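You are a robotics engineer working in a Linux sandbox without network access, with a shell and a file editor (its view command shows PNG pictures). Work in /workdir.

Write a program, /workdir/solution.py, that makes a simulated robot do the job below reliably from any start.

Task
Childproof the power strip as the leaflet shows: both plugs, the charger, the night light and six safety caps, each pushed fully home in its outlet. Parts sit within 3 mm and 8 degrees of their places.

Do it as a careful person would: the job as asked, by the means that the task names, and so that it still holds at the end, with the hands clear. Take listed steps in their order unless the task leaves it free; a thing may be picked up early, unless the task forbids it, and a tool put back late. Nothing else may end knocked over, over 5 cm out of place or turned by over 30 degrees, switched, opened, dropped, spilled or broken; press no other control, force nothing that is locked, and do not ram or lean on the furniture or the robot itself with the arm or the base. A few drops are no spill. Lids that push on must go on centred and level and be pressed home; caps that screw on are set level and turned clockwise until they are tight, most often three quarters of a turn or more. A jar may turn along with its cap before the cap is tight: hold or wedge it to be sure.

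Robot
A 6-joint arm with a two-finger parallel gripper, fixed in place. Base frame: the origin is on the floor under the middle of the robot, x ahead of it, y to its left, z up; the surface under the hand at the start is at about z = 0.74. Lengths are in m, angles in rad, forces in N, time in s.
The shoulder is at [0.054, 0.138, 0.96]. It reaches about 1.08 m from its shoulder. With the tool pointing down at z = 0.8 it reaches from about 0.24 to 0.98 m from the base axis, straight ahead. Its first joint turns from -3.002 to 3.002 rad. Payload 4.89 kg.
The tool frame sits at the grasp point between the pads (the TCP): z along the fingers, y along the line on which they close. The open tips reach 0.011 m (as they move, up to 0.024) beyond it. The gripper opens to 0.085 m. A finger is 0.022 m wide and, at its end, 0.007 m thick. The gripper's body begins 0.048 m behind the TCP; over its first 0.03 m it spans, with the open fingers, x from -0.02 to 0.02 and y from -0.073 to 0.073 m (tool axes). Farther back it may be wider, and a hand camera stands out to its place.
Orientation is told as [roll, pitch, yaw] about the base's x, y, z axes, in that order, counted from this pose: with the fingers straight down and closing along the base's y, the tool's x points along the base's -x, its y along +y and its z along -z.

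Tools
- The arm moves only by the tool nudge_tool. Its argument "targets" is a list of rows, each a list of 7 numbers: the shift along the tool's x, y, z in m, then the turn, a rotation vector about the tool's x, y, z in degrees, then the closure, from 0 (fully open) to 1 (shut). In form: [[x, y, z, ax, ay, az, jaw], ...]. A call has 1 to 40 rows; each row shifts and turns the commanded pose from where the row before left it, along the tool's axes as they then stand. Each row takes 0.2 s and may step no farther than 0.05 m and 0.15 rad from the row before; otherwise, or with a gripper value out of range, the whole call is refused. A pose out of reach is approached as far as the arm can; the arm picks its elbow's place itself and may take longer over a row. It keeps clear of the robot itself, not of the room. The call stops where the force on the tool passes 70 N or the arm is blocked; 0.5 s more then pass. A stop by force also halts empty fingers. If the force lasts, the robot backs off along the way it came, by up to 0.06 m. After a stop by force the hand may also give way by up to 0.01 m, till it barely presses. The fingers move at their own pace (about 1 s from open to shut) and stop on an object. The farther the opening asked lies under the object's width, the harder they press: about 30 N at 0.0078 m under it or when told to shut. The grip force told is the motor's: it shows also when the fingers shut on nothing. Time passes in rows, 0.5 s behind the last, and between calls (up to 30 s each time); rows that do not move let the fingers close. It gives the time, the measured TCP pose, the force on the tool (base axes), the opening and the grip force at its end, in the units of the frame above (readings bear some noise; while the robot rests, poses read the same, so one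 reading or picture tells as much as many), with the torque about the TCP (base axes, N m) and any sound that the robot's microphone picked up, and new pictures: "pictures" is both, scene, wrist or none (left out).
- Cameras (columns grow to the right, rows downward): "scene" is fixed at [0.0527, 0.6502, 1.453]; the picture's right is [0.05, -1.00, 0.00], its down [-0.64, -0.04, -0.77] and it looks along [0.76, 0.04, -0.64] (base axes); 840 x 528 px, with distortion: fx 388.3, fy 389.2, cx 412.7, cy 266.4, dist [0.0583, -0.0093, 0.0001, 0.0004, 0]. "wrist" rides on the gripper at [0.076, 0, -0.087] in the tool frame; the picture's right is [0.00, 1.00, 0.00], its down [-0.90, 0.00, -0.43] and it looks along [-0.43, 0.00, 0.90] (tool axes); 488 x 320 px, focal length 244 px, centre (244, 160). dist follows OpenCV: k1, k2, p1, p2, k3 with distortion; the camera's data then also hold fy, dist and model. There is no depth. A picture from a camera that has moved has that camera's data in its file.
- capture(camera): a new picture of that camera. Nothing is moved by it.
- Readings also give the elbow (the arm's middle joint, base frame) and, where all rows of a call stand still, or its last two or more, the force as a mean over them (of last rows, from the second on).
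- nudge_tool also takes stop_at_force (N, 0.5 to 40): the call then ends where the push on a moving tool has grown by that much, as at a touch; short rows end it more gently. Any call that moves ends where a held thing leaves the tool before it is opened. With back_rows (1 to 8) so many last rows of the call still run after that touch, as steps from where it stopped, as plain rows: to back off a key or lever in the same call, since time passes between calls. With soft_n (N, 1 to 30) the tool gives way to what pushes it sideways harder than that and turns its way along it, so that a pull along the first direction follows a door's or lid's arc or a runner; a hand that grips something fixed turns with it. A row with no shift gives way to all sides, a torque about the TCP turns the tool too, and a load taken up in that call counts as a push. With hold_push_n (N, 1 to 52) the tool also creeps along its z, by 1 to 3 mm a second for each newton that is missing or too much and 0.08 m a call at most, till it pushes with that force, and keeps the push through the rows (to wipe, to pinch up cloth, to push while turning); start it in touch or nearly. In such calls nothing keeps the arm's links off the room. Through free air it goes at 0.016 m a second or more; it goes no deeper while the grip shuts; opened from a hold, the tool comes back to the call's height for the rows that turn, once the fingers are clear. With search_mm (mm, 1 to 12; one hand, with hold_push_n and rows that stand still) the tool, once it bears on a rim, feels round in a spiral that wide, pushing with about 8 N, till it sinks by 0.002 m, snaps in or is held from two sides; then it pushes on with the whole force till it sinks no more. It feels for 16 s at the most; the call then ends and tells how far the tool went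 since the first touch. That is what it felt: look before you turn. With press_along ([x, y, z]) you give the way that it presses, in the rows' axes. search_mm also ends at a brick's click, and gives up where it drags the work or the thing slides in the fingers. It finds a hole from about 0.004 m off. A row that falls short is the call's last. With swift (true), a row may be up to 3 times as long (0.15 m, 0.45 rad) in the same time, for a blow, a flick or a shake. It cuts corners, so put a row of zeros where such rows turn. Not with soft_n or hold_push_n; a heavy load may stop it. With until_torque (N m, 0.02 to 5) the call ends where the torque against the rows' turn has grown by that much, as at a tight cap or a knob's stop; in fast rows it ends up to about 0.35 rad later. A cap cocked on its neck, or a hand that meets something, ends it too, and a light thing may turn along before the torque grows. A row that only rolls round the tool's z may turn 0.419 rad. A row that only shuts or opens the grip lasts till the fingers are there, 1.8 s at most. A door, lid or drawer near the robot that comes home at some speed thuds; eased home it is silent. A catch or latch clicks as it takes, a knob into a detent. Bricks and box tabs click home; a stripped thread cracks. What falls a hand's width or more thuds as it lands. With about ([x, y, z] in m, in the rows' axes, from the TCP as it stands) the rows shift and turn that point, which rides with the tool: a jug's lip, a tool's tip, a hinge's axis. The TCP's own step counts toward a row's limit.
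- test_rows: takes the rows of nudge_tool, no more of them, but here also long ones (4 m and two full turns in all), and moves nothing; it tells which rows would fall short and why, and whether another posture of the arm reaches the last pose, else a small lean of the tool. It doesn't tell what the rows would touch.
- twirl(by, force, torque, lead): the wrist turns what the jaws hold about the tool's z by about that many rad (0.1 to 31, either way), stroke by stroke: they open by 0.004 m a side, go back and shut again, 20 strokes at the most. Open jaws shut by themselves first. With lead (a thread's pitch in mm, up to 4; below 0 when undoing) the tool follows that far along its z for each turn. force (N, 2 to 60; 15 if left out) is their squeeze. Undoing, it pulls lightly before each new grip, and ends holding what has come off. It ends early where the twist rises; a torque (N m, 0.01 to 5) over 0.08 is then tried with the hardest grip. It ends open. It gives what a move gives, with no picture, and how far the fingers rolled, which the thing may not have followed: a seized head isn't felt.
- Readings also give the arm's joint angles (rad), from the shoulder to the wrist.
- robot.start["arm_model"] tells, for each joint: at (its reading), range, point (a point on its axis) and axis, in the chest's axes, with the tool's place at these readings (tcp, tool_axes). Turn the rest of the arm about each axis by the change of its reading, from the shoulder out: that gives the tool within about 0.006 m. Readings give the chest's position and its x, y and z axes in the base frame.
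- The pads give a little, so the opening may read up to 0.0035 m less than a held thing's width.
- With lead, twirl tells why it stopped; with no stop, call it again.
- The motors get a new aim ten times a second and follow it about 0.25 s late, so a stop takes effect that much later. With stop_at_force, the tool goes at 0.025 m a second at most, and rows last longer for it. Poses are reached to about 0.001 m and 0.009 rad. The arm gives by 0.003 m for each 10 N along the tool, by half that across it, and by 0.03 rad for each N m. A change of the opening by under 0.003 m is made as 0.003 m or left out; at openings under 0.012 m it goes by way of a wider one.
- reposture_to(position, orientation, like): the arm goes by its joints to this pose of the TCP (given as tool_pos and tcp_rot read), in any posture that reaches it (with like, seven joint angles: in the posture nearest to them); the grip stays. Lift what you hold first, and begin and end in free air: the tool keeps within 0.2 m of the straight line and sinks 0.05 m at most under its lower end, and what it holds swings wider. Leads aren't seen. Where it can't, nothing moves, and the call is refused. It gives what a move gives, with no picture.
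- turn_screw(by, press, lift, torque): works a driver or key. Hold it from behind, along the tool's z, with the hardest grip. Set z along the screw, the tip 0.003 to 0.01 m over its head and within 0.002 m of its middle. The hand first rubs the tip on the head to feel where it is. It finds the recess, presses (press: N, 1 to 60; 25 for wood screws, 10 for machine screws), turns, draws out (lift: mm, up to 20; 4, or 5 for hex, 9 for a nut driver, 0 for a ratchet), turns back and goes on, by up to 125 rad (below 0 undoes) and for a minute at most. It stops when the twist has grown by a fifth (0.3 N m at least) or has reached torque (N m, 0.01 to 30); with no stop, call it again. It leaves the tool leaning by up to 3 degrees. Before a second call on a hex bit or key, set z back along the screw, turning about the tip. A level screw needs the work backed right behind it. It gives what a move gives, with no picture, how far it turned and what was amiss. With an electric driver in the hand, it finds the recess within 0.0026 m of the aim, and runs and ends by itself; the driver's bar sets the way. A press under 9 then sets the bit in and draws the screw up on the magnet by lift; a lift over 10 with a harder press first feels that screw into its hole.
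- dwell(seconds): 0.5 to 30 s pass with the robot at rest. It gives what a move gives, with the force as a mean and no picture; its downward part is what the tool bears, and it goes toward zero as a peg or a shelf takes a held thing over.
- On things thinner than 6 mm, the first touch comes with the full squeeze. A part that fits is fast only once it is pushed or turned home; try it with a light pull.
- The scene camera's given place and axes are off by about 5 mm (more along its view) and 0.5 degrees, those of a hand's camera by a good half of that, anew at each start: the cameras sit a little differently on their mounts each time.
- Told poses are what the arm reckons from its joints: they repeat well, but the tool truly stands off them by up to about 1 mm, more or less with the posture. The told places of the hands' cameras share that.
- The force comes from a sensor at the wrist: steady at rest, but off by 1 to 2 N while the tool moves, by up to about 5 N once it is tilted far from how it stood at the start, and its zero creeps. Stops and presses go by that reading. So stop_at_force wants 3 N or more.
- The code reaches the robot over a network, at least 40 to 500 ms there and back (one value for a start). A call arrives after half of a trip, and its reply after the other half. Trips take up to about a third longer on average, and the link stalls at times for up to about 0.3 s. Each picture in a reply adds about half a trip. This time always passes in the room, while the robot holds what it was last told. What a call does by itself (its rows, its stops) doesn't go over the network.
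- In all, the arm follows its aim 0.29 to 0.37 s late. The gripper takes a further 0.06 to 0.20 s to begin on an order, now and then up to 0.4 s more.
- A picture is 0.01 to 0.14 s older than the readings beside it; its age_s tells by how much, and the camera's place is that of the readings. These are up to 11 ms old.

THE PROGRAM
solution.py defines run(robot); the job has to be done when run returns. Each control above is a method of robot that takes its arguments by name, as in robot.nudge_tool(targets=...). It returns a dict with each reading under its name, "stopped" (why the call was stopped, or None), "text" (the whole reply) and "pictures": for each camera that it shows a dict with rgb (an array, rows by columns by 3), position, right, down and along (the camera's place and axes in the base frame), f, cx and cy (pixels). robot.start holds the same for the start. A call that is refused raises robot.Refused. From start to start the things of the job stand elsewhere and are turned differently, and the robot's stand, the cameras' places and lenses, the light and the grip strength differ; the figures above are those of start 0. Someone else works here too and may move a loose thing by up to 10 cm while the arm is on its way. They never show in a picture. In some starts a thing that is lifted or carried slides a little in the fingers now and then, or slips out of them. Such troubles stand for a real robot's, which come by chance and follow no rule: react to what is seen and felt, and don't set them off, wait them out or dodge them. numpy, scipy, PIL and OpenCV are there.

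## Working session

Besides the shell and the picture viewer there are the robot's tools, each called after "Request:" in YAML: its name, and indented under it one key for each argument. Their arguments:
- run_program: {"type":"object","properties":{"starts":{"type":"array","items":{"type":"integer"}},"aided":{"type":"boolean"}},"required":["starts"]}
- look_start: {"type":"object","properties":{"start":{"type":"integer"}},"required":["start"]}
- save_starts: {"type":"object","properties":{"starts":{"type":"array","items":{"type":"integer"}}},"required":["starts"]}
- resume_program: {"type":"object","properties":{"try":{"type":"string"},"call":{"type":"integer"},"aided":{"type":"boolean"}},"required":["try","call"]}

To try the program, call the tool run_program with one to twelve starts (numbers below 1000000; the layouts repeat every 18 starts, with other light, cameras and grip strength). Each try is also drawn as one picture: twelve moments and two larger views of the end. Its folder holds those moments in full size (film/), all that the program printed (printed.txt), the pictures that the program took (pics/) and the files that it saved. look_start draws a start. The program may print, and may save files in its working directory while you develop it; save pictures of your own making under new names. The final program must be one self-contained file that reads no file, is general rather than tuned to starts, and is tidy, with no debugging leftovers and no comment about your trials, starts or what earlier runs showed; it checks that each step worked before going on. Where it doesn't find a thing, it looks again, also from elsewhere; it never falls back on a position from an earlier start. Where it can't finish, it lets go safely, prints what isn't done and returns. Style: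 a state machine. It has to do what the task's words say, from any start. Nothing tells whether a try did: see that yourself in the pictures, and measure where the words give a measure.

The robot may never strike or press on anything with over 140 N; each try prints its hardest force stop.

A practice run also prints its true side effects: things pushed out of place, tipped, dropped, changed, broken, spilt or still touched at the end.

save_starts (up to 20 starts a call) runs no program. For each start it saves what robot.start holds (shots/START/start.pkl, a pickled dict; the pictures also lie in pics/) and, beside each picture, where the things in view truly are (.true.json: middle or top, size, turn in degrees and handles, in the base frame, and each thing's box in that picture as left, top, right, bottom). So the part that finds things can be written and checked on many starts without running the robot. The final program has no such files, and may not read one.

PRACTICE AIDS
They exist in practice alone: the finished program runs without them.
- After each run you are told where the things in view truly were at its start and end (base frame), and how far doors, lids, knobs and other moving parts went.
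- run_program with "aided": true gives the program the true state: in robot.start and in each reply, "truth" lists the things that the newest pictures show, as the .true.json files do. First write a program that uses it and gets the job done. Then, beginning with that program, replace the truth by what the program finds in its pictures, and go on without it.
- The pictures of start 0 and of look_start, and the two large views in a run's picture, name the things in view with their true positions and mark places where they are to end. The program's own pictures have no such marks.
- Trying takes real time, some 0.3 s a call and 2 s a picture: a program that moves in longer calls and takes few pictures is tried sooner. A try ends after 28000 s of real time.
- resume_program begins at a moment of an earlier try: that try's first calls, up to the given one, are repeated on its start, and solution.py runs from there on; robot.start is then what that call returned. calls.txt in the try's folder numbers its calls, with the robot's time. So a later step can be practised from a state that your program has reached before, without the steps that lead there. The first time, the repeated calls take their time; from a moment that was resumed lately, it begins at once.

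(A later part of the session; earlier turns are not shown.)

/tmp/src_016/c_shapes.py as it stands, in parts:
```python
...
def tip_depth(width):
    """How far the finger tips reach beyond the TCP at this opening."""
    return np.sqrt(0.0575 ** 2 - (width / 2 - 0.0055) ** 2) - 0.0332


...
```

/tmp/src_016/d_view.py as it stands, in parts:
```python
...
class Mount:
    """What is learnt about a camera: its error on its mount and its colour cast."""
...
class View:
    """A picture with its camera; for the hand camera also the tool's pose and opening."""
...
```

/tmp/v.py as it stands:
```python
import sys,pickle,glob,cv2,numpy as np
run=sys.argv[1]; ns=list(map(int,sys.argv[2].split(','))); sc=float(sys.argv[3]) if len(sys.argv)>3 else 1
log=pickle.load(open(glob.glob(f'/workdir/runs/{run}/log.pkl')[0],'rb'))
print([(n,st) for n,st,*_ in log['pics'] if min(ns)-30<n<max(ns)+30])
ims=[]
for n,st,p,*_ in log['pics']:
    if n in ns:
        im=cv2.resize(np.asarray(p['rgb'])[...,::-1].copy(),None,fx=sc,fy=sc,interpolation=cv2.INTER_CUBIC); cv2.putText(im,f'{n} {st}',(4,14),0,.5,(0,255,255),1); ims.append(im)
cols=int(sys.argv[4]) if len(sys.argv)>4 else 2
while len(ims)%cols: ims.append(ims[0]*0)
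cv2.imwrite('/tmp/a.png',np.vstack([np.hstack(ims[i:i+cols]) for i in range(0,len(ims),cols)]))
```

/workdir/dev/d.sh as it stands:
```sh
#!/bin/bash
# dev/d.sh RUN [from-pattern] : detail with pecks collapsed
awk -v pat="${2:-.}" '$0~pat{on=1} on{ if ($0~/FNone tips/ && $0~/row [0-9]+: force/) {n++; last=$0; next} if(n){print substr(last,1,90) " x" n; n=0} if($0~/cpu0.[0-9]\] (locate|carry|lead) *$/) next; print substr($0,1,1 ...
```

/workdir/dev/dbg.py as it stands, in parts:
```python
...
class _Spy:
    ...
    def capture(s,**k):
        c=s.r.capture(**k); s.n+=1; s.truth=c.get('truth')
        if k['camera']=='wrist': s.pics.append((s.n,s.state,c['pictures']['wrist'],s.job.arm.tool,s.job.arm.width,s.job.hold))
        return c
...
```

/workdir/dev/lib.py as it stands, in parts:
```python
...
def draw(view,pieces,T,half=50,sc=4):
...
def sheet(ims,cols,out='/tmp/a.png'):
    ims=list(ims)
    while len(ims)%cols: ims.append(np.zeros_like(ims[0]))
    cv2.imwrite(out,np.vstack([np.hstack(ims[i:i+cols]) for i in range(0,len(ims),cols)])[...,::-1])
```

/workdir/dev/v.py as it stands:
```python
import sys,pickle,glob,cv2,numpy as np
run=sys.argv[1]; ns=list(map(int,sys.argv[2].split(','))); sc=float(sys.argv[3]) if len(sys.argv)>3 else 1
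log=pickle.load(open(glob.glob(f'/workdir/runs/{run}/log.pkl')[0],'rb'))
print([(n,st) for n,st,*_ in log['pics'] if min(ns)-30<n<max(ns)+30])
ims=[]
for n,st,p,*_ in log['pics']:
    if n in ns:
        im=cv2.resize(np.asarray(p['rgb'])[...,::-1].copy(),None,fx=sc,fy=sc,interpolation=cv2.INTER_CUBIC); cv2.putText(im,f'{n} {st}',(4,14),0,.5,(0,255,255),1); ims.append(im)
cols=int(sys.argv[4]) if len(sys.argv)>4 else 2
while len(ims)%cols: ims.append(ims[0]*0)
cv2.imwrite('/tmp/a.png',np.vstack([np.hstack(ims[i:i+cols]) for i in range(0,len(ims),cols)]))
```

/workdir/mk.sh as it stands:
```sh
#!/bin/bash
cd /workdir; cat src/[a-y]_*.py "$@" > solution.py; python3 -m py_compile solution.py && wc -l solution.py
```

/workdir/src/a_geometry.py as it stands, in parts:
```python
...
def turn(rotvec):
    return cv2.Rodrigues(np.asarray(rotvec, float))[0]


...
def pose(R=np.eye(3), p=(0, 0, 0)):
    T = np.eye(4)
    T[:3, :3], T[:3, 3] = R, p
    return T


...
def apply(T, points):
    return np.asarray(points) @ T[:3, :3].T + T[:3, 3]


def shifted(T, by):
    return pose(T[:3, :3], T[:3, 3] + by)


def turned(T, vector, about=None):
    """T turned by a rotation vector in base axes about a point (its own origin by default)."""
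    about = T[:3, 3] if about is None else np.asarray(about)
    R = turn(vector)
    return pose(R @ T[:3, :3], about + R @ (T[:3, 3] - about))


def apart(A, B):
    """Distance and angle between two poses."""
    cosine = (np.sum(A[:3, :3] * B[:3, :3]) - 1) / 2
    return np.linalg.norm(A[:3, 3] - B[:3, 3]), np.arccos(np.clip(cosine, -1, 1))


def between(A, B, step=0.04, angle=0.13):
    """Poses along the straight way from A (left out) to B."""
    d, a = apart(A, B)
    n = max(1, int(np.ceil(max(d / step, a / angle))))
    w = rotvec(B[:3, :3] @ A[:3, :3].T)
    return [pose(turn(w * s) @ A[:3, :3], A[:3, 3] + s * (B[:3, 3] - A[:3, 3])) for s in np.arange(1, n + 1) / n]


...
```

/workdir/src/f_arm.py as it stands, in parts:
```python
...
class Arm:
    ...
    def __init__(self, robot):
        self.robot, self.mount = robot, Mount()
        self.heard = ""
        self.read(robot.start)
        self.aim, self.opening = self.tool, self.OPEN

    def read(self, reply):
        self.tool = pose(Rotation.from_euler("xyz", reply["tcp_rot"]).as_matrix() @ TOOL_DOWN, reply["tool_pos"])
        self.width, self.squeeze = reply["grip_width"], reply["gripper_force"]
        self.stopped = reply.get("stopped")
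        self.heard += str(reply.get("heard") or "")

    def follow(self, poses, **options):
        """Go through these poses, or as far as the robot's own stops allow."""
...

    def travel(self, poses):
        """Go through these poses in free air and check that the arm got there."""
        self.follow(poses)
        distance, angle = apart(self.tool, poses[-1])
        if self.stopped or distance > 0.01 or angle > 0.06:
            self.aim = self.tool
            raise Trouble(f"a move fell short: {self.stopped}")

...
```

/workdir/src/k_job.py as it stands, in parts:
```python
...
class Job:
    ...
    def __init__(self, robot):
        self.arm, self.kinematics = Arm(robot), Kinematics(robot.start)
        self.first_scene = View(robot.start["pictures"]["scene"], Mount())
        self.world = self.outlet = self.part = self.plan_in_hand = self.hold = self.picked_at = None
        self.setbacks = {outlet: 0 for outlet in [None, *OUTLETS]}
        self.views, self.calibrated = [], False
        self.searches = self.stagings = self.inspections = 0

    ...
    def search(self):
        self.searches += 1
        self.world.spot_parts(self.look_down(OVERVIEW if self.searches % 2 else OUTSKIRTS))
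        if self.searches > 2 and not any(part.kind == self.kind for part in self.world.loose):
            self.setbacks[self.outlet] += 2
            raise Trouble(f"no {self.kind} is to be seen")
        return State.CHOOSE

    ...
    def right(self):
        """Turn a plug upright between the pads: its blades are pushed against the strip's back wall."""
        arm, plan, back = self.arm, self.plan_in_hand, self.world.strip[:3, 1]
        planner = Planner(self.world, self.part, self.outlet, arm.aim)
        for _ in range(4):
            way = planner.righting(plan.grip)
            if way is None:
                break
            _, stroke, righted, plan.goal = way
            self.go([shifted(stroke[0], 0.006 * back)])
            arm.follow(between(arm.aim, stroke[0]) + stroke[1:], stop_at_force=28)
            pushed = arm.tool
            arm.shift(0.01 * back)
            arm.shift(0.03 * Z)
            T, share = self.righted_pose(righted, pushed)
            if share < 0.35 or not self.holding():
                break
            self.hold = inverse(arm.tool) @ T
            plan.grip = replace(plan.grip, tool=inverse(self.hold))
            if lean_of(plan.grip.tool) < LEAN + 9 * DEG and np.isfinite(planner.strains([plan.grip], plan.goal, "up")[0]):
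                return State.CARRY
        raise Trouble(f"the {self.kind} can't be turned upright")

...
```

```bash
cd /workdir && grep -h "fell short\|left the" runs/*/printed.txt runs/*/detail.txt 2>/dev/null | cut -c1-220 | sort | uniq -c | sort -rn | head -20; ls runs | tail -8; ls runs/018_start0
```

```text
      2 put_down: a move fell short: stopped in row 3: the held thing left the tool; the commanded pose is now the measured one
      1 regrip: a move fell short: stopped in row 10: the held thing left the tool; e is now the measured one
      1 recover: a move fell short: stopped in row 27: the held thing left the tool; e is now the measured one
      1 press: a move fell short: stopped in row 2: the held thing left the tool; e is now the measured one
      1 carry: a move fell short: stopped in row 7: the held thing left the tool; e is now the measured one
      1 carry: a move fell short: stopped in row 6: the held thing left the tool; e is now the measured one
      1 #69 carry: a move fell short: stopped in row 7: the held thing left the tool; the commanded pose is now the measured one
      1 #400 recover: a move fell short: stopped in row 27: the held thing left the tool; the commanded pose is now the measured one
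      1 #356 press: a move fell short: stopped in row 2: the held thing left the tool; the commanded pose is now the measured one
      1 #355 regrip: a move fell short: stopped in row 10: the held thing left the tool; the commanded pose is now the measured one
      1 #151 carry: a move fell short: stopped in row 6: the held thing left the tool; the commanded pose is now the measured one
      1      #698 FNone tips [-52.4  45.8  66.7] f[1.3, -0.3, -0.6] w2.4  stopped in row 3: the held thing left the tool; the commanded pose is now the measured one
      1      #69 FNone tips [ -0.5 -50.6  33.8] f[0.9, -0.1, 0.5] w0.0  stopped in row 7: the held thing left the tool; e is now the measured one
      1      #623 FNone tips [ 0.3 47.9 64.5] f[0.8, 0.0, 0.0] w2.7 pop stopped in row 3: the held thing left the tool; the commanded pose is now the measured one
      1      #482 F5 fing [ 0.4 -0.2  0.1] f[-0.1, 0.0, -0.5] w12.8  stopped in row 5: the held thing left the tool; e is now the measured one
      1      #400 FNone tips [ 26.9 -16.4  17.1] f[2.2, 2.6, -1.8] w6.7  stopped in row 27: the held thing left the tool; e is now the measured on
      1      #356 FNone fing [ 0.4 -1.1 11.7] f[2.5, -2.6, -3.7] w14.1  stopped in row 2: the held thing left the tool; e is now the measured one
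      1      #355 FNone fing [150.6 -41.6 -57.5] f[-1.1, -1.5, 0.5] w27.9  stopped in row 10: the held thing left the tool; e is now the measured on
      1      #343 FNone fing [ 162.3 -101.7  -56.5] f[2.1, 0.8, 0.7] w9.5  stopped in row 1: the held thing left the tool; e is now the measured one
      1      #151 FNone tips [-271.5 -183.1   33. ] f[0.7, -0.1, 1.0] w0.0  stopped in row 6: the held thing left the tool; e is now the measured one
017_start0
017_start3
018_start0
018_start14
018_start2
018_start3
019_start2
020_start2
calls.txt
detail.txt
film
film.png
log.pkl
pics
printed.txt
solution.py
```

```bash
cd /workdir && python3 - <<'E'
import re
p='src/f_arm.py'; s=open(p).read()
s=s.replace('''    def travel(self, poses):
        """Go through these poses in free air and check that the arm got there."""
        self.follow(poses)
        distance''','''    def travel(self, poses):
        """Go through these poses in free air and check that the arm got there."""
        self.follow(poses)
        if "left the tool" in str(self.stopped) and not self.loaded:
            reached = int(np.argmin([np.dot(apart(self.tool, T), (1, 0.1)) for T in poses]))
            self.follow(between(self.aim, poses[reached]) + poses[reached + 1:])
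        distance''')
s=s.replace('''        self.heard = ""
        self.read(robot.start)''','''        self.heard, self.hold = "", None  # hold: the held part's pose in the tool frame
        self.read(robot.start)''')
s=s.replace("and not self.loaded:","and self.hold is None:")
open(p,'w').write(s)
p='src/k_job.py'; s=open(p).read()
s=s.replace("self.plan_in_hand = self.hold = self.picked_at","self.plan_in_hand = self.picked_at")
s=s.replace("self.hold","self.arm.hold").replace("self.arm.holding","self.holding")
open(p,'w').write(s)
p='dev/dbg.py'; s=open(p).read()
s=s.replace("j.hold","j.arm.hold").replace("s.job.hold","s.job.arm.hold")
open(p,'w').write(s)
E
grep -n "arm.hold" src/k_job.py | head -40; ./mk.sh dev/dbg.py
```

```text
48:        arm, held = self.arm, self.arm.hold is not None
50:        load = apply(self.arm.hold, corners_of(self.kind)) if held else None
128:        return self.arm.hold is not None and self.arm.width > self.plan_in_hand.grip.width - 0.006
134:        self.arm.hold = None
258:        self.arm.hold = squared(inverse(arm.tool) @ part.pose, grip, part.kind) if grip.square else inverse(grip.tool)
270:        under = self.world.floor - apply(tool @ self.arm.hold, corners_of(self.kind))[:, 2].min()
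274:        self.part.pose, self.part.place = None, apply(arm.tool @ self.arm.hold, SHAPES[self.kind][0].centre)
279:        self.set_down(plan.goal @ inverse(self.arm.hold))
330:            self.arm.hold = inverse(arm.tool) @ T
331:            plan.grip = replace(plan.grip, tool=inverse(self.arm.hold))
340:            self.go([shifted(plan.goal, Z * HOVER + back * strip[:3, 1]) @ inverse(self.arm.hold) for back in (0.05, 0.035, 0.02)])
342:        cord = view.colour(SHAPES[self.kind][0].colour) * ~view.cover(SHAPES[self.kind], self.arm.tool @ self.arm.hold, 5)
357:        self.go([shifted(self.plan_in_hand.goal, Z * HOVER) @ inverse(self.arm.hold)])
364:        return (self.arm.tool @ self.arm.hold)[2, 3] - self.plan_in_hand.goal[2, 3]
368:        arm.follow(between(arm.aim, shifted(seat, Z * (BLADE + 2.5) * MM) @ inverse(self.arm.hold), 0.006), stop_at_force=6)
422:        self.arm.hold = None
1881 solution.py
```

Request:
run_program:
  starts: [36,37,38,40,41,42]
  aided: true

```text
start 36: the program ran to its end; ended at 1027 s after 432 calls; force stops 0; side effects: none; picture: runs/021_start36/film.png
truly, at the start (base frame, m): safety cap middle [0.411, 0.441, 0.755], turned -123.0 degrees; safety cap middle [0.638, 0.365, 0.755], turned -164.0 degrees; safety cap middle [0.6, 0.612, 0.755], turned 137.0 degrees; safety cap middle [0.592, 0.701, 0.755], turned -38.0 degrees; safety cap middle [0.774, 0.624, 0.755], turned -131.0 degrees; safety cap middle [0.544, 0.441, 0.755], turned 164.0 degrees; phone charger middle [0.784, 0.255, 0.754], turned -19.0 degrees; night light middle [0.832, 0.178, 0.758], turned -32.0 degrees; baby monitor plug middle [0.651, 0.736, 0.749], turned -138.0 degrees; sound machine plug middle [0.975, 0.352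, 0.749], turned 51.0 degrees
truly, at the end (base frame, m): safety cap middle [0.756, 0.42, 0.771], turned -45.0 degrees; safety cap middle [0.757, 0.5, 0.771], turned 135.0 degrees; safety cap middle [0.716, 0.459, 0.771], turned -45.0 degrees; safety cap middle [0.637, 0.538, 0.771], turned -45.0 degrees; safety cap middle [0.717, 0.54, 0.771], turned -45.0 degrees; safety cap middle [0.797, 0.461, 0.771], turned 136.0 degrees; phone charger middle [0.677, 0.499, 0.781], turned 135.0 degrees; night light middle [0.795, 0.38, 0.787], turned 135.0 degrees; baby monitor plug middle [0.678, 0.58, 0.784], turned 135.0 degrees; sound machine plug middle [0.836, 0.421, 0.784], turned 135.0 degrees; cap holder middle [0.484, 0.668, 0.75], turned -58.0 degrees
#99 pick: the cap isn't where it was
#432 All ten outlets are filled as the leaflet shows.
SETBACKS 1 stagings 4 snaps 10

start 37: the program ran to its end; ended at 747 s after 369 calls; force stops 0; side effects: none; picture: runs/021_start37/film.png
truly, at the start (base frame, m): safety cap middle [0.47, 0.684, 0.755], turned -107.0 degrees; safety cap middle [0.248, 0.495, 0.755], turned -134.0 degrees; safety cap middle [0.551, 0.364, 0.755], turned 124.0 degrees; safety cap middle [0.485, 0.774, 0.755], turned 47.0 degrees; safety cap middle [0.443, 0.325, 0.755], turned 27.0 degrees; safety cap middle [0.722, 0.548, 0.755], turned 49.0 degrees; phone charger middle [0.822, 0.202, 0.754], turned -14.0 degrees; night light middle [0.859, 0.296, 0.758], turned -52.0 degrees; baby monitor plug middle [0.519, 0.644, 0.749], turned -129.0 degrees; sound machine plug middle [0.947, 0.236, 0.749], turned 63.0 degrees
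truly, at the end (base frame, m): safety cap middle [0.531, 0.503, 0.771], turned -45.0 degrees; safety cap middle [0.61, 0.424, 0.771], turned 135.0 degrees; safety cap middle [0.651, 0.465, 0.771], turned 135.0 degrees; safety cap middle [0.65, 0.384, 0.771], turned -45.0 degrees; safety cap middle [0.691, 0.425, 0.771], turned -45.0 degrees; safety cap middle [0.612, 0.504, 0.771], turned 135.0 degrees; phone charger middle [0.571, 0.463, 0.781], turned 135.0 degrees; night light middle [0.69, 0.344, 0.787], turned 135.0 degrees; baby monitor plug middle [0.572, 0.544, 0.784], turned 135.0 degrees; sound machine plug middle [0.73, 0.386, 0.784], turned 135.0 degrees; cap holder middle [0.414, 0.626, 0.75], turned -45.0 degrees
#369 All ten outlets are filled as the leaflet shows.
SETBACKS 0 stagings 1 snaps 10

start 38: the program ran to its end; ended at 783 s after 398 calls; force stops 0; side effects: none; picture: runs/021_start38/film.png
truly, at the start (base frame, m): safety cap middle [0.367, 0.619, 0.755], turned -104.0 degrees; safety cap middle [0.578, 0.569, 0.751], turned 50.0 degrees; safety cap middle [0.562, 0.441, 0.755], turned -67.0 degrees; safety cap middle [0.626, 0.802, 0.755], turned 116.0 degrees; safety cap middle [0.502, 0.468, 0.755], turned 118.0 degrees; safety cap middle [0.697, 0.314, 0.755], turned 23.0 degrees; phone charger middle [0.809, 0.258, 0.754], turned -60.0 degrees; night light middle [0.859, 0.143, 0.758], turned -89.0 degrees; baby monitor plug middle [0.692, 0.659, 0.749], turned -114.0 degrees; sound machine plug middle [1.02, 0.283, 0.749], turned 54.0 degrees; cap holder middle [0.519, 0.661, 0.75], turned -45.0 degrees
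truly, at the end (base frame, m): safety cap middle [0.756, 0.42, 0.771], turned -45.0 degrees; safety cap middle [0.717, 0.54, 0.771], turned 135.0 degrees; safety cap middle [0.797, 0.461, 0.771], turned -45.0 degrees; safety cap middle [0.716, 0.459, 0.771], turned 135.0 degrees; safety cap middle [0.637, 0.538, 0.771], turned 135.0 degrees; safety cap middle [0.757, 0.5, 0.771], turned -45.0 degrees; phone charger middle [0.677, 0.499, 0.781], turned 135.0 degrees; night light middle [0.795, 0.38, 0.787], turned 136.0 degrees; baby monitor plug middle [0.678, 0.58, 0.784], turned 135.0 degrees; sound machine plug middle [0.836, 0.422, 0.785], turned 135.0 degrees; cap holder middle [0.519, 0.661, 0.75], turned -45.0 degrees
#398 All ten outlets are filled as the leaflet shows.
SETBACKS 0 stagings 1 snaps 10

start 40: the program ran to its end; ended at 1035 s after 474 calls; force stops 0; side effects: none; picture: runs/021_start40/film.png
truly, at the start (base frame, m): safety cap middle [0.713, 0.569, 0.755], turned 91.0 degrees; safety cap middle [0.705, 0.345, 0.755], turned -48.0 degrees; safety cap middle [0.891, 0.486, 0.755], turned 174.0 degrees; safety cap middle [0.833, 0.541, 0.755], turned 43.0 degrees; safety cap middle [0.506, 0.411, 0.755], turned 22.0 degrees; safety cap middle [0.637, 0.419, 0.755], turned -155.0 degrees; phone charger middle [0.883, 0.187, 0.754], turned -16.0 degrees; night light middle [1.066, 0.094, 0.758], turned -37.0 degrees; baby monitor plug middle [0.755, 0.658, 0.749], turned -124.0 degrees; sound machine plug middle [1.074, 0.218, 0.749], turned 48.0 degrees
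truly, at the end (base frame, m): safety cap middle [0.787, 0.388, 0.771], turned 135.0 degrees; safety cap middle [0.868, 0.39, 0.771], turned -45.0 degrees; safety cap middle [0.828, 0.429, 0.771], turned -45.0 degrees; safety cap middle [0.788, 0.469, 0.771], turned -45.0 degrees; safety cap middle [0.827, 0.349, 0.771], turned -45.0 degrees; safety cap middle [0.708, 0.467, 0.771], turned 136.0 degrees; phone charger middle [0.748, 0.428, 0.781], turned 135.0 degrees; night light middle [0.866, 0.309, 0.787], turned 135.0 degrees; baby monitor plug middle [0.749, 0.509, 0.784], turned 135.0 degrees; sound machine plug middle [0.907, 0.35, 0.784], turned 135.0 degrees
#474 All ten outlets are filled as the leaflet shows.
SETBACKS 0 stagings 4 snaps 10

start 41: the program ran to its end; ended at 731 s after 362 calls; force stops 0; side effects: none; picture: runs/021_start41/film.png
truly, at the start (base frame, m): safety cap middle [0.345, 0.697, 0.751], turned 16.0 degrees; safety cap middle [0.587, 0.329, 0.755], turned 111.0 degrees; safety cap middle [0.325, 0.427, 0.755], turned -122.0 degrees; safety cap middle [0.487, 0.824, 0.755], turned 24.0 degrees; safety cap middle [0.53, 0.384, 0.755], turned 77.0 degrees; safety cap middle [0.456, 0.424, 0.755], turned 138.0 degrees; phone charger middle [0.645, 0.241, 0.754], turned -9.0 degrees; night light middle [0.684, 0.167, 0.758], turned -37.0 degrees; baby monitor plug middle [0.488, 0.733, 0.749], turned -142.0 degrees; sound machine plug middle [0.874, 0.259, 0.749], turned 47.0 degrees; cap holder middle [0.432, 0.628, 0.75], turned -54.0 degrees
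truly, at the end (base frame, m): safety cap middle [0.61, 0.424, 0.771], turned -46.0 degrees; safety cap middle [0.651, 0.465, 0.771], turned 135.0 degrees; safety cap middle [0.531, 0.503, 0.771], turned -45.0 degrees; safety cap middle [0.65, 0.384, 0.771], turned -45.0 degrees; safety cap middle [0.612, 0.504, 0.771], turned 135.0 degrees; safety cap middle [0.691, 0.425, 0.771], turned 134.0 degrees; phone charger middle [0.571, 0.463, 0.781], turned 135.0 degrees; night light middle [0.69, 0.344, 0.787], turned -45.0 degrees; baby monitor plug middle [0.572, 0.544, 0.784], turned 135.0 degrees; sound machine plug middle [0.73, 0.386, 0.784], turned 135.0 degrees; cap holder middle [0.432, 0.628, 0.75], turned -54.0 degrees
#362 All ten outlets are filled as the leaflet shows.
SETBACKS 0 stagings 0 snaps 10

start 42: the program ran to its end; ended at 904 s after 441 calls; force stops 0; side effects: none; picture: runs/021_start42/film.png
truly, at the start (base frame, m): safety cap middle [0.388, 0.576, 0.755], turned 117.0 degrees; safety cap middle [0.707, 0.631, 0.755], turned 60.0 degrees; safety cap middle [0.452, 0.435, 0.755], turned -142.0 degrees; safety cap middle [0.596, 0.377, 0.755], turned 73.0 degrees; safety cap middle [0.763, 0.577, 0.755], turned 78.0 degrees; safety cap middle [0.346, 0.743, 0.755], turned -40.0 degrees; phone charger middle [0.839, 0.306, 0.754], turned -40.0 degrees; night light middle [0.759, 0.182, 0.758], turned -26.0 degrees; baby monitor plug middle [0.552, 0.753, 0.749], turned -141.0 degrees; sound machine plug middle [0.89, 0.369, 0.749], turned 38.0 degrees
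truly, at the end (base frame, m): safety cap middle [0.646, 0.459, 0.771], turned 135.0 degrees; safety cap middle [0.647, 0.54, 0.771], turned 135.0 degrees; safety cap middle [0.566, 0.538, 0.771], turned 135.0 degrees; safety cap middle [0.726, 0.46, 0.771], turned 135.0 degrees; safety cap middle [0.687, 0.5, 0.771], turned 135.0 degrees; safety cap middle [0.685, 0.419, 0.771], turned -45.0 degrees; phone charger middle [0.606, 0.499, 0.781], turned 135.0 degrees; night light middle [0.725, 0.38, 0.787], turned 135.0 degrees; baby monitor plug middle [0.608, 0.579, 0.784], turned 135.0 degrees; sound machine plug middle [0.766, 0.421, 0.784], turned 135.0 degrees; cap holder middle [0.459, 0.651, 0.75], turned -43.0 degrees
#357 press: the finger tips met nothing
#441 All ten outlets are filled as the leaflet shows.
SETBACKS 1 stagings 0 snaps 10
```

```bash
cd /workdir; dev/d.sh 021_start42 "#33[0-9]" | head -70; echo ======; dev/d.sh 021_start38 "'back', 4" | head -50
```

```text
     #331 refine pick share 0.87 tips moved 0.5 turn 1.0
[680s #328-334 cpu0.1] pick w26.0 F32.5
     #336 FNone tips [ 0.3  0.6 19.3] f[6.4, 6.8, 1.6] w26.0  
     #339 righted share 0.87 lean 28.7 tip [-0.1  6.1 16.2] tilt pred 8.0 fit 18.7 (18.7) true 10 err [-0.1  1.8 -1.9]
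     #341 FNone tips [ 0.3 27.4 -8.7] f[6.7, 6.6, -2.6] w26.0  
     #344 righted share 0.79 lean 23.3 tip [-0.3 10.3 17.9] tilt pred 8.3 fit 13.6 (13.6) true 1 err [ 0.1  4.2 -3. ]
[702s #334-344 cpu0.6] right 
     #346 cord in the way False
     #349 F9 tips [ 0.7 -0.6 -7.8] f[0.2, 0.3, 0.7] w26.4  stopped in row 3: it sank and bears again, or is held from two sides; e i
        mean force: [-0.33, -0.62, 7.77] | the tool went since the first touch: [0.0, -0.0024, -0.0045]
     #350 F22 tips [ 0.6 -0.6 -8. ] f[-4.9, -4.0, 21.5] w26.4  
     #351 F2 tips [ 0.5 -0.7 -8. ] f[0.2, 0.0, 2.7] w26.4  
[731s #347-353 cpu0.0] insert 
[739s #353-357 cpu0.0] press 
press: the finger tips met nothing
[739s #357-357 cpu0.0] recover 
[739s #357-357 cpu0.0] choose ('back', 0) ('teal plug', array([0.608, 0.579, 0.786]), 0.88) loose 1
[749s #363-363 cpu0.0] choose ('back', 0) ('teal plug', array([0.681, 0.625, 0.751]), 0.89) loose 1
   #367 recognise teal plug n2 share 0.90 at [0.686 0.61  0.749] tilt 90.0 err [-0.3  1.4  0.4] yaw 0.7 truetilt 90
[758s #367-367 cpu4.7] plan final True sq True w26 m0.89 tilt 0>90 to [0.608 0.579 0.772]
     #370 refine pick share 0.87 tips moved 0.9 turn 1.2
[776s #367-372 cpu0.1] pick w26.0 F35.2
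     #374 FNone tips [ 0.1  0.8 18.3] f[6.3, 7.2, -0.6] w26.0  
     #377 righted share 0.91 lean 28.1 tip [-0.3  5.7 17.1] tilt pred 7.9 fit 18.0 (18.0) true 9 err [-0.   2.6 -1.6]
     #379 FNone tips [ 0.1 29.1 -8.7] f[6.6, 6.9, -3.3] w26.0  
     #382 righted share 0.87 lean 24.6 tip [-0.4  9.2 18.6] tilt pred 7.9 fit 14.5 (14.5) true 1 err [-0.1  4.5 -4. ]
[796s #372-382 cpu0.5] right 
     #384 cord in the way False
     #388 F9 tips [-0.2  0.4 -8.1] f[-0.1, 0.1, 1.6] w26.0  stopped in row 3: it sank and bears again, or is held from two sides; e i
        mean force: [-0.73, -1.2, 7.85] | the tool went since the first touch: [0.0012, 0.0013, -0.0032]
     #389 F22 tips [-0.1  0.6 -8.2] f[-3.0, -2.0, 20.9] w26.0  
     #390 F2 tips [-0.2  0.4 -8.3] f[0.8, 0.5, 0.9] w26.0  
[819s #385-392 cpu0.0] insert 
     #395 FNone fing [-0.  -0.9 11.6] f[0.3, 0.2, 0.3] w12.8  stopped in row 4: force; 
     #396 F5 fing [ 0.1 -1.   9.7] f[-0.5, -0.5, 6.1] w12.8  
     #397 F15 fing [ 0.1 -0.8  9.6] f[-2.4, -2.1, 15.3] w12.8  
     #398 F24 fing [ 0.1 -0.7  9.4] f[-4.1, -3.6, 23.0] w12.8  
     #399 F33 fing [-0.  -0.6  9.5] f[-6.2, -5.1, 32.5] w13.2  
     #400 F5 fing [-0.2 -1.2  9.4] f[-0.7, -0.8, 4.6] w12.8  
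     #401 F42 fing [-0.1 -1.4  0.5] f[-9.5, -7.6, 30.3] w13.2 snap 
     #402 F5 fing [-0.  -1.5  0.6] f[-1.4, -2.7, 4.1] w12.8  
[842s #392-405 cpu0.1] press 
[842s #405-405 cpu0.0] choose None None loose 0
[849s #405-410 cpu0.4] inspect 
     #415 FNone fing [-0.2 -0.   0.7] f[-0.3, -0.2, 1.4] w0.0  stopped in row 7: force; 
     #416 F5 fing [-0.  -0.   0.7] f[-1.1, -1.0, 5.0] w0.0  
     #417 F15 fing [ 0.1 -0.3  0.5] f[-3.1, -2.3, 14.2] w0.0  
     #418 F24 fing [ 0.1 -0.1  0.4] f[-5.6, -3.7, 23.4] w0.0  
     #419 F33 fing [0.  0.2 0.5] f[-8.2, -5.0, 34.2] w0.0  
     #420 F5 fing [0.1 0.9 0.8] f[-0.9, -0.4, 4.6] w0.0  
[870s #410-421 cpu0.2] press 
[870s #421-421 cpu0.0] choose None None loose 0
[877s #421-426 cpu0.4] inspect 
     #432 FNone fing [0.1 0.2 0.6] f[-0.4, -0.9, 0.8] w0.0  stopped in row 7: force; 
     #433 F5 fing [0.1 0.4 0.6] f[-1.7, -1.6, 6.3] w0.0  
     #434 F15 fing [0.2 0.3 0.5] f[-4.2, -2.3, 15.2] w0.0  
     #435 F24 fing [0.2 0.6 0.4] f[-6.2, -3.4, 23.0] w0.0  
     #436 F33 fing [0.2 0.8 0.3] f[-6.3, -5.1, 33.5] w0.0  
     #437 F5 fing [-0.   1.2  0.5] f[0.6, -1.4, 5.8] w0.0  
[898s #426-438 cpu0.2] press 
[898s #438-438 cpu0.0] choose None None loose 0
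[898s #438-438 cpu0.0] inspect 
[904s #438-441 cpu0.0] park 
All ten outlets are filled as the leaflet shows.
======
[545s #279-279 cpu0.0] choose ('back', 4) ('pink plug', array([1.022, 0.28 , 0.752]), 0.88) loose 2
   #284 recognise pink plug n2 share 0.85 at [1.01  0.29  0.749] tilt 90.0 err [-0.3  0.4 -0. ] yaw 0.3 truetilt 90
[556s #284-284 cpu12.9] plan final False sq False w26 m-0.23 tilt 35>35 to [0.861 0.241 0.749]
     #287 refine pick share 0.75 tips moved 1.4 turn 0.6
[582s #284-290 cpu0.1] pick w25.9 F39.8
[591s #290-294 cpu0.0] put_down 
   #300 recognise pink plug n2 share 0.88 at [0.859 0.247 0.749] tilt 90.0 err [-0.6  0.8  0.5] yaw 0.4 truetilt 90
[602s #300-300 cpu4.5] plan final True sq True w26 m0.75 tilt 5>85 to [0.836 0.421 0.772]
     #303 refine pick share 0.97 tips moved 0.5 turn 0.1
[620s #300-306 cpu0.1] pick w25.9 F39.0
     #309 FNone tips [-1.4  3.9 16.8] f[10.3, 11.1, 1.2] w25.9  
     #312 righted share 0.81 lean 29.7 tip [-0.3  3.7 14.9] tilt pred 8.0 fit 19.8 (19.8) true 16 err [-0.3  0.7 -0.5]
     #314 FNone tips [-0.8 29.8 -8.2] f[8.8, 9.8, -3.8] w25.9  
     #317 righted share 0.71 lean 24.6 tip [-0.5  5.4 15.3] tilt pred 7.8 fit 14.4 (14.4) true 8 err [-0.6  0.3 -1.2]
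[641s #307-317 cpu0.5] right 
     #319 cord in the way False
     #322 F9 tips [-0.4 -1.7 -6.1] f[-0.6, 1.1, -1.1] w25.9  stopped in row 3: it sank and bears again, or is held from two sides; e i
        mean force: [-1.93, 0.39, 5.51] | the tool went since the first touch: [-0.001, -0.0028, -0.0055]
     #323 F22 tips [-0.4 -1.5 -6.9] f[-6.9, -3.0, 20.3] w25.9  
     #324 F2 tips [-0.3 -1.6 -7. ] f[-0.5, 0.7, 1.5] w25.9  
[660s #320-326 cpu0.0] insert 
     #331 FNone fing [ 0.9  0.1 10.1] f[-0.3, 0.6, -1.0] w12.8  stopped in row 4: force; 
     #332 F5 fing [1.  0.  7.5] f[-1.2, 0.4, 4.4] w12.8  
     #333 F15 fing [ 1.1 -0.5  6.3] f[-4.3, -3.0, 14.7] w12.8  
     #334 F24 fing [ 1.1 -0.5  4.6] f[-6.7, -3.5, 24.1] w12.8  
     #335 F33 fing [ 1.1 -1.3 -0.1] f[-9.5, -5.3, 33.1] w13.1 snap 
     #336 F5 fing [ 0.8 -0.6 -0. ] f[-2.5, -2.0, 4.4] w12.8  
[680s #326-339 cpu0.1] press 
[680s #339-339 cpu0.0] choose ('back', 0) ('teal plug', array([0.687, 0.661, 0.752]), 0.89) loose 1
   #344 recognise teal plug n2 share 0.87 at [0.703 0.655 0.75 ] tilt 90.0 err [-0.3  0.7  0.6] yaw -0.3 truetilt 90
[690s #344-344 cpu0.2] plan final True sq True w26 m0.13 tilt 50>40 to [0.678 0.58  0.772]
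     #347 refine pick share 0.90 tips moved 0.5 turn 0.4
[701s #344-351 cpu0.1] pick w25.9 F39.6
     #353 cord in the way False
     #357 F9 tips [ -0.3  -0.2 -10. ] f[-0.4, 0.0, -0.8] w25.9  stopped in row 3: it sank and bears again, or is held from two sides; e i
        mean force: [-1.71, -0.79, 3.17] | the tool went since the first touch: [-0.0002, -0.0002, -0.0057]
     #358 F22 tips [ -0.    0.2 -15.7] f[-3.1, -1.9, 20.2] w25.9 snap 
     #359 F2 tips [  0.    0.1 -15.8] f[-0.1, 0.2, 1.9] w25.9  
[724s #354-361 cpu0.0] insert 
[724s #361-361 cpu0.0] choose None None loose 0
[732s #361-366 cpu0.4] inspect 
     #371 FNone fing [-0.2  0.2  0.2] f[0.3, 0.5, 0.6] w0.0  stopped in row 7: force; 
     #372 F5 fing [-0.  -0.1  0.1] f[-1.0, -0.6, 5.4] w0.0  
     #373 F15 fing [0.  0.2 0.1] f[-4.4, -2.8, 14.1] w0.0  
     #374 F24 fing [ 0.1 -0.3  0. ] f[-6.2, -2.8, 24.4] w0.0  
     #375 F33 fing [ 0.3 -0.1 -0.1] f[-9.0, -5.7, 33.9] w0.0  
     #376 F5 fing [0.5 0.4 0.2] f[-0.7, 0.4, 5.6] w0.0  
[750s #366-377 cpu0.2] press 
[750s #377-377 cpu0.0] choose None None loose 0
[758s #377-383 cpu0.5] inspect 
```

```bash
cd /workdir && grep -h "righted" runs/021_*/detail.txt | cut -c1-150; python3 dev/v.py 021_start42 339,344,346,382 2 2; cat dev/lib.py
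```

```text
     #347 righted share 0.61 lean 22.5 tip [ 0.2  4.4 17.3] tilt pred 8.2 fit 12.7 (12.7) true 7 err [-0.   0.7 -1.7]
     #398 righted share 0.81 lean 28.7 tip [ 0.3  4.8 14.5] tilt pred 8.2 fit 18.9 (18.9) true 12 err [-0.1  2.  -2.3]
     #403 righted share 0.78 lean 24.1 tip [ 0.4  8.4 15.4] tilt pred 8.2 fit 14.3 (14.3) true 3 err [-0.3  3.7 -3.5]
     #303 righted share 0.74 lean 21.8 tip [ 0.1  5.1 17.3] tilt pred 8.1 fit 11.8 (11.8) true 5 err [-0.3  0.9 -1.6]
     #340 righted share 0.87 lean 25.8 tip [-0.   6.3 16.5] tilt pred 8.1 fit 15.8 (15.8) true 8 err [ 0.1  1.3 -1.3]
     #312 righted share 0.81 lean 29.7 tip [-0.3  3.7 14.9] tilt pred 8.0 fit 19.8 (19.8) true 16 err [-0.3  0.7 -0.5]
     #317 righted share 0.71 lean 24.6 tip [-0.5  5.4 15.3] tilt pred 7.8 fit 14.4 (14.4) true 8 err [-0.6  0.3 -1.2]
     #348 righted share 0.77 lean 28.6 tip [-0.3  3.8 13.4] tilt pred 7.9 fit 18.5 (18.5) true 13 err [ 0.1  0.8 -1.3]
     #353 righted share 0.76 lean 22.4 tip [-0.4  5.5 14.4] tilt pred 7.8 fit 12.2 (12.2) true 5 err [-0.8  1.3 -1.5]
     #412 righted share 0.83 lean 28.1 tip [-0.2  4.8 14.5] tilt pred 8.0 fit 18.1 (18.1) true 12 err [-0.4  1.3 -1.4]
     #417 righted share 0.78 lean 23.3 tip [-0.3  8.3 15.3] tilt pred 8.2 fit 13.6 (13.6) true 3 err [-0.5  2.9 -2.2]
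     #293 righted share 0.82 lean 24.0 tip [ 0.1  5.  17.3] tilt pred 8.2 fit 14.2 (14.2) true 7 err [ 0.8 -0.8 -0.8]
     #332 righted share 0.87 lean 26.7 tip [-0.2  4.6 15.3] tilt pred 8.1 fit 16.8 (16.8) true 8 err [ 0.1 -0.2 -1.6]
     #295 righted share 0.86 lean 28.1 tip [-0.4  3.8 13.5] tilt pred 8.2 fit 18.3 (18.3) true 13 err [ 0.3  1.1 -1. ]
     #300 righted share 0.86 lean 23.2 tip [-0.4  6.3 14.7] tilt pred 8.0 fit 13.2 (13.2) true 6 err [ 0.4  2.  -1.5]
     #339 righted share 0.87 lean 28.7 tip [-0.1  6.1 16.2] tilt pred 8.0 fit 18.7 (18.7) true 10 err [-0.1  1.8 -1.9]
     #344 righted share 0.79 lean 23.3 tip [-0.3 10.3 17.9] tilt pred 8.3 fit 13.6 (13.6) true 1 err [ 0.1  4.2 -3. ]
     #377 righted share 0.91 lean 28.1 tip [-0.3  5.7 17.1] tilt pred 7.9 fit 18.0 (18.0) true 9 err [-0.   2.6 -1.6]
     #382 righted share 0.87 lean 24.6 tip [-0.4  9.2 18.6] tilt pred 7.9 fit 14.5 (14.5) true 1 err [-0.1  4.5 -4. ]
[(326, 'locate'), (328, 'locate'), (331, 'pick'), (339, 'right'), (344, 'right'), (346, 'carry'), (361, 'locate'), (363, 'locate'), (365, 'locate'), (367, 'locate'), (370, 'pick'), (377, 'right'), (382, 'right'), (384, 'carry'), (408, 'inspect'), (410, 'inspect')]
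import glob, pickle, sys, time, json, os
for _f in sorted(glob.glob('/workdir/src/[a-y]_*.py')): exec(compile(open(_f).read(),_f,'exec'))
np.set_printoptions(precision=4,suppress=True,linewidth=200)
def tool_of(r): return pose(Rotation.from_euler('xyz',r['tcp_rot']).as_matrix()@TOOL_DOWN,r['tool_pos'])
def S(s): return pickle.load(open(f'/workdir/shots/{s}/start.pkl','rb'))
def draw(view,pieces,T,half=50,sc=4):
    c=np.round(view.project(apply(T,pieces[0].centre))).astype(int)
    im=cv2.copyMakeBorder(view.raw,400,400,400,400,0); c=np.clip(c,-300,700)
    im=im[c[1]+400-half:c[1]+400+half,c[0]+400-half:c[0]+400+half]
    im=cv2.resize(im,None,fx=sc,fy=sc,interpolation=cv2.INTER_CUBIC)
    allp=[Piece(p.centre/MM,p.half*2/MM,p.radius/MM,p.colour) for p in pieces]
    P,n,o=outline(view,allp,T)
    for q in view.project(apply(T,P)):
        q=(q-c+half+.5)*sc-.5; cv2.circle(im,tuple(np.round(q).astype(int).tolist()),1,(255,0,0),-1)
    return im
def sheet(ims,cols,out='/tmp/a.png'):
    ims=list(ims)
    while len(ims)%cols: ims.append(np.zeros_like(ims[0]))
    cv2.imwrite(out,np.vstack([np.hstack(ims[i:i+cols]) for i in range(0,len(ims),cols)])[...,::-1])
```

View /tmp/a.png

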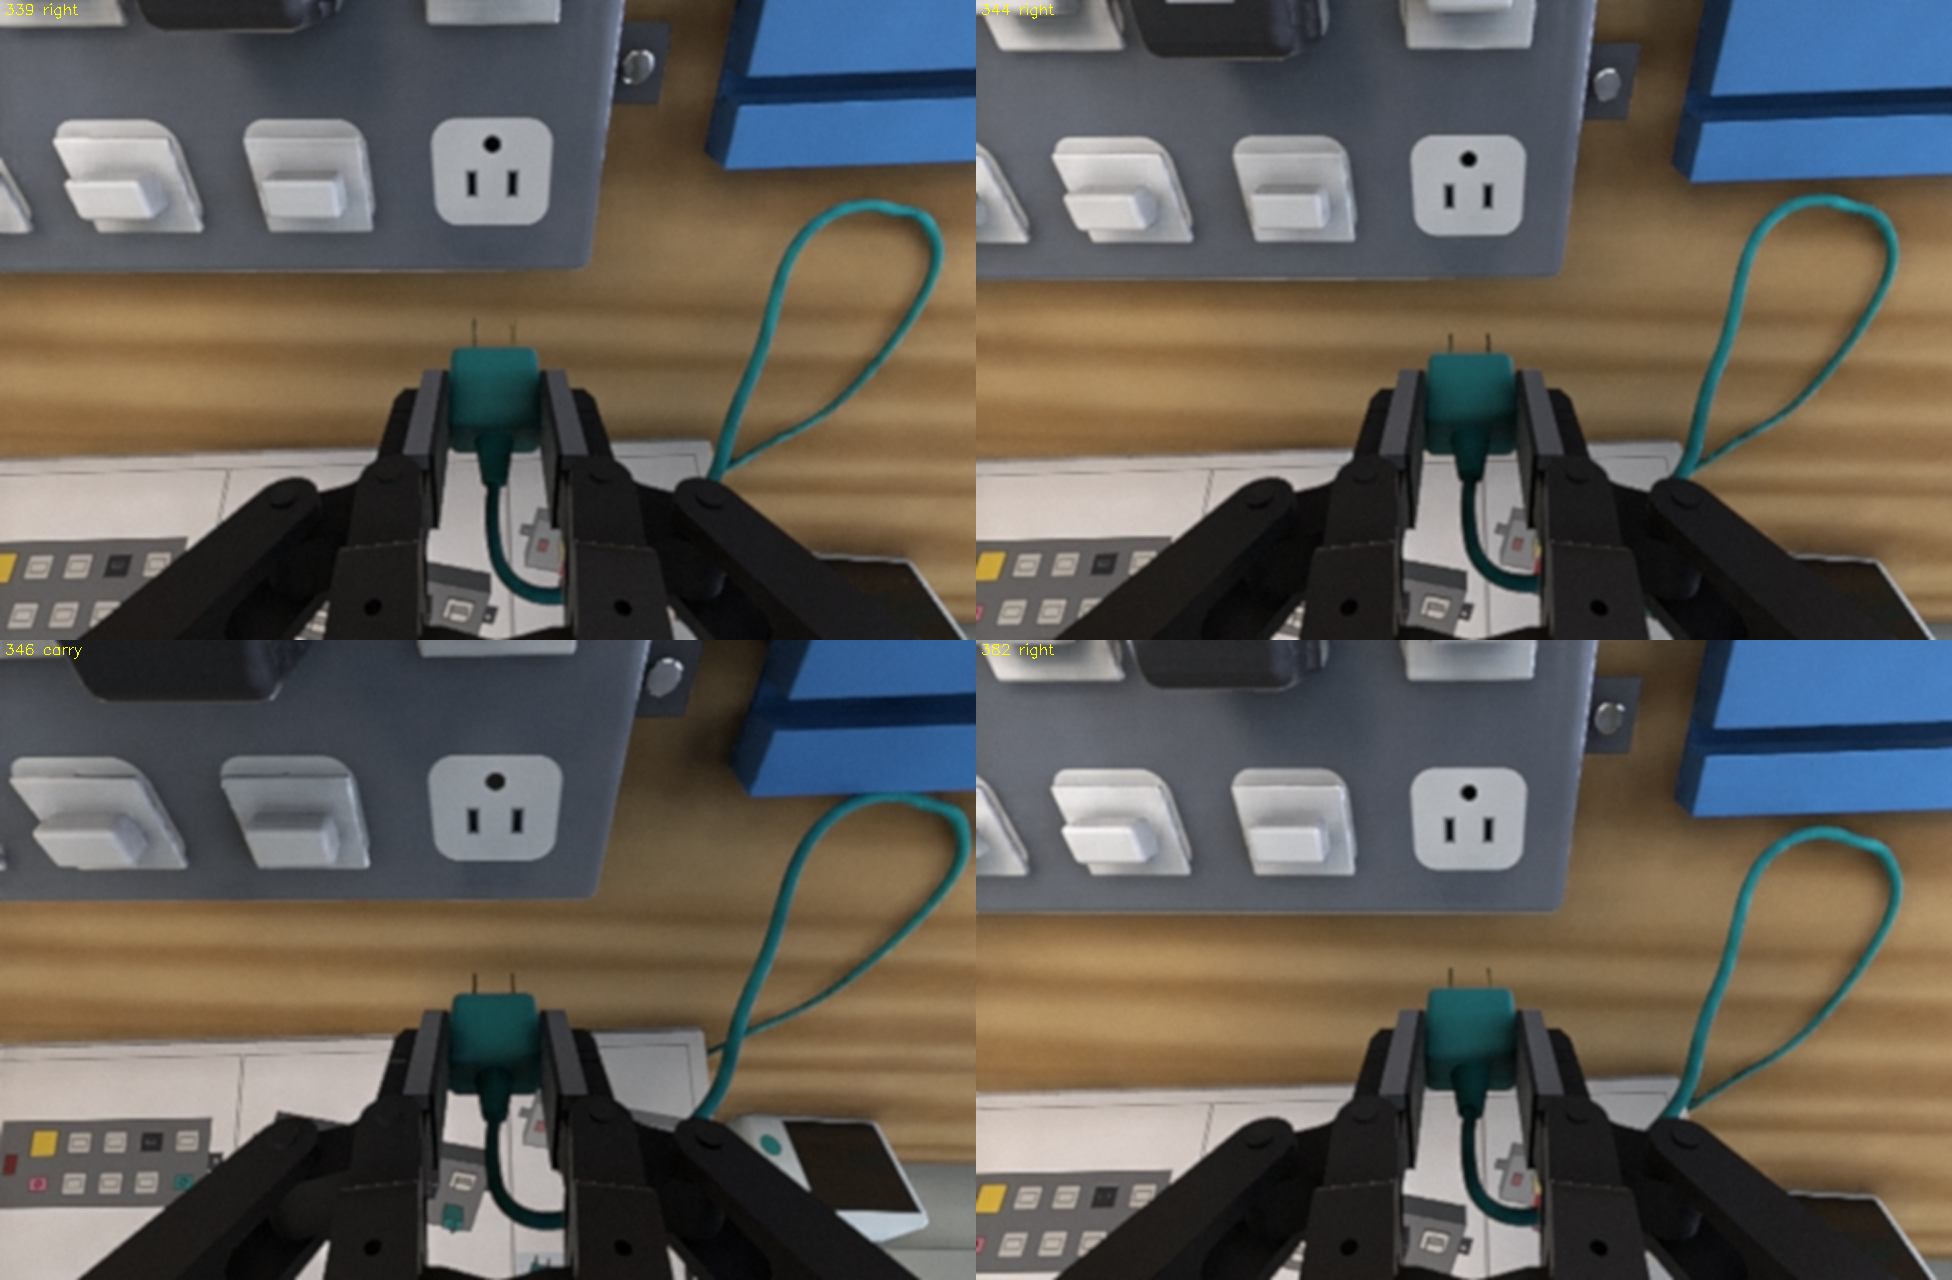

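```bash
cd /workdir && cat > dev/tips.py <<'E'
exec(open('/workdir/dev/lib.py').read())
import re
def data(pats=('021_*',)):
    out=[]
    for pat in pats:
      for d in sorted(glob.glob('/workdir/runs/'+pat)):
        log=pickle.load(open(d+'/log.pkl','rb')); det=open(d+'/detail.txt').read()
        m=Mount(log['error'],log['gain'])
        for n,st,p,tool,w,hold in log['pics']:
            r=re.search(rf'#{n} righted share ([\d.]+) lean ([\d.]+) tip \[(.*?)\] tilt pred ([\d.]+) fit ([\d.]+) \((.*?)\) true (\d+) err \[(.*?)\]',det)
            if st=='right' and r:
                kind=re.findall(r"'(\w+ plug)'",det[:r.start()])[-1]
                v=View(p,m,tool,w); lean=float(r[2])*DEG; tip=np.array(r[3].split(),float)*MM
                strip=log['strip']
                # fitted pose: plug z is the tool's -z turned toward upright about the tool's y
                best=None
                for s in (1,-1):
                    z=turn(tool[:3,1]*s*lean)@-tool[:3,2]
                    if best is None or abs(np.degrees(np.arcsin(z@strip[:3,1]))-float(r[6]))<best[0]: best=(abs(np.degrees(np.arcsin(z@strip[:3,1]))-float(r[6])),z)
                z=best[1]; x=tool[:3,1]*np.sign(np.cross(z,tool[:3,1])@strip[:3,1]); R=np.array([x,np.cross(z,x),z]).T
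                if tip[1]<0: tip=tip*[-1,-1,1]
                T=pose(R,apply(tool,Z*tip_depth(.026))-R@tip)
                mid=apply(T,[0,0,.012])-strip[:3,:3]@np.array(r[8].split(),float)*MM
                Tt=turned(T,strip[:3,0]*(float(r[6])-float(r[7]))*DEG); Tt=shifted(Tt,mid-apply(Tt,[0,0,.012]))
                out.append(dict(name=f'{d[-11:]}#{n}',view=v,kind=kind,fit=T,true=Tt,tilt=float(r[7]),strip=strip))
    return out
if __name__=='__main__':
    D=data(); ims=[]
    for d in D: ims.append(draw(d['view'],SHAPES[d['kind']],d['true'],48,4))
    sheet(ims[:15],5)
    print([ (d['name'],round(np.degrees(np.arcsin(d['true'][:3,2]@d['strip'][:3,1])),1)) for d in D])
E
python3 dev/tips.py
```

```text
[('021_start36#347', np.float64(7.0)), ('021_start36#398', np.float64(12.0)), ('021_start36#403', np.float64(3.0)), ('021_start37#303', np.float64(5.1)), ('021_start37#340', np.float64(8.1)), ('021_start38#312', np.float64(15.9)), ('021_start38#317', np.float64(8.0)), ('021_start40#348', np.float64(13.0)), ('021_start40#353', np.float64(5.0)), ('021_start40#412', np.float64(12.0)), ('021_start40#417', np.float64(2.9)), ('021_start41#293', np.float64(7.0)), ('021_start41#332', np.float64(8.0)), ('021_start42#295', np.float64(13.0)), ('021_start42#300', np.float64(6.0)), ('021_start42#339', np.float64(10.0)), ('021_start42#344', np.float64(1.0)), ('021_start42#377', np.float64(9.0)), ('021_start42#382', np.float64(1.0))]
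```

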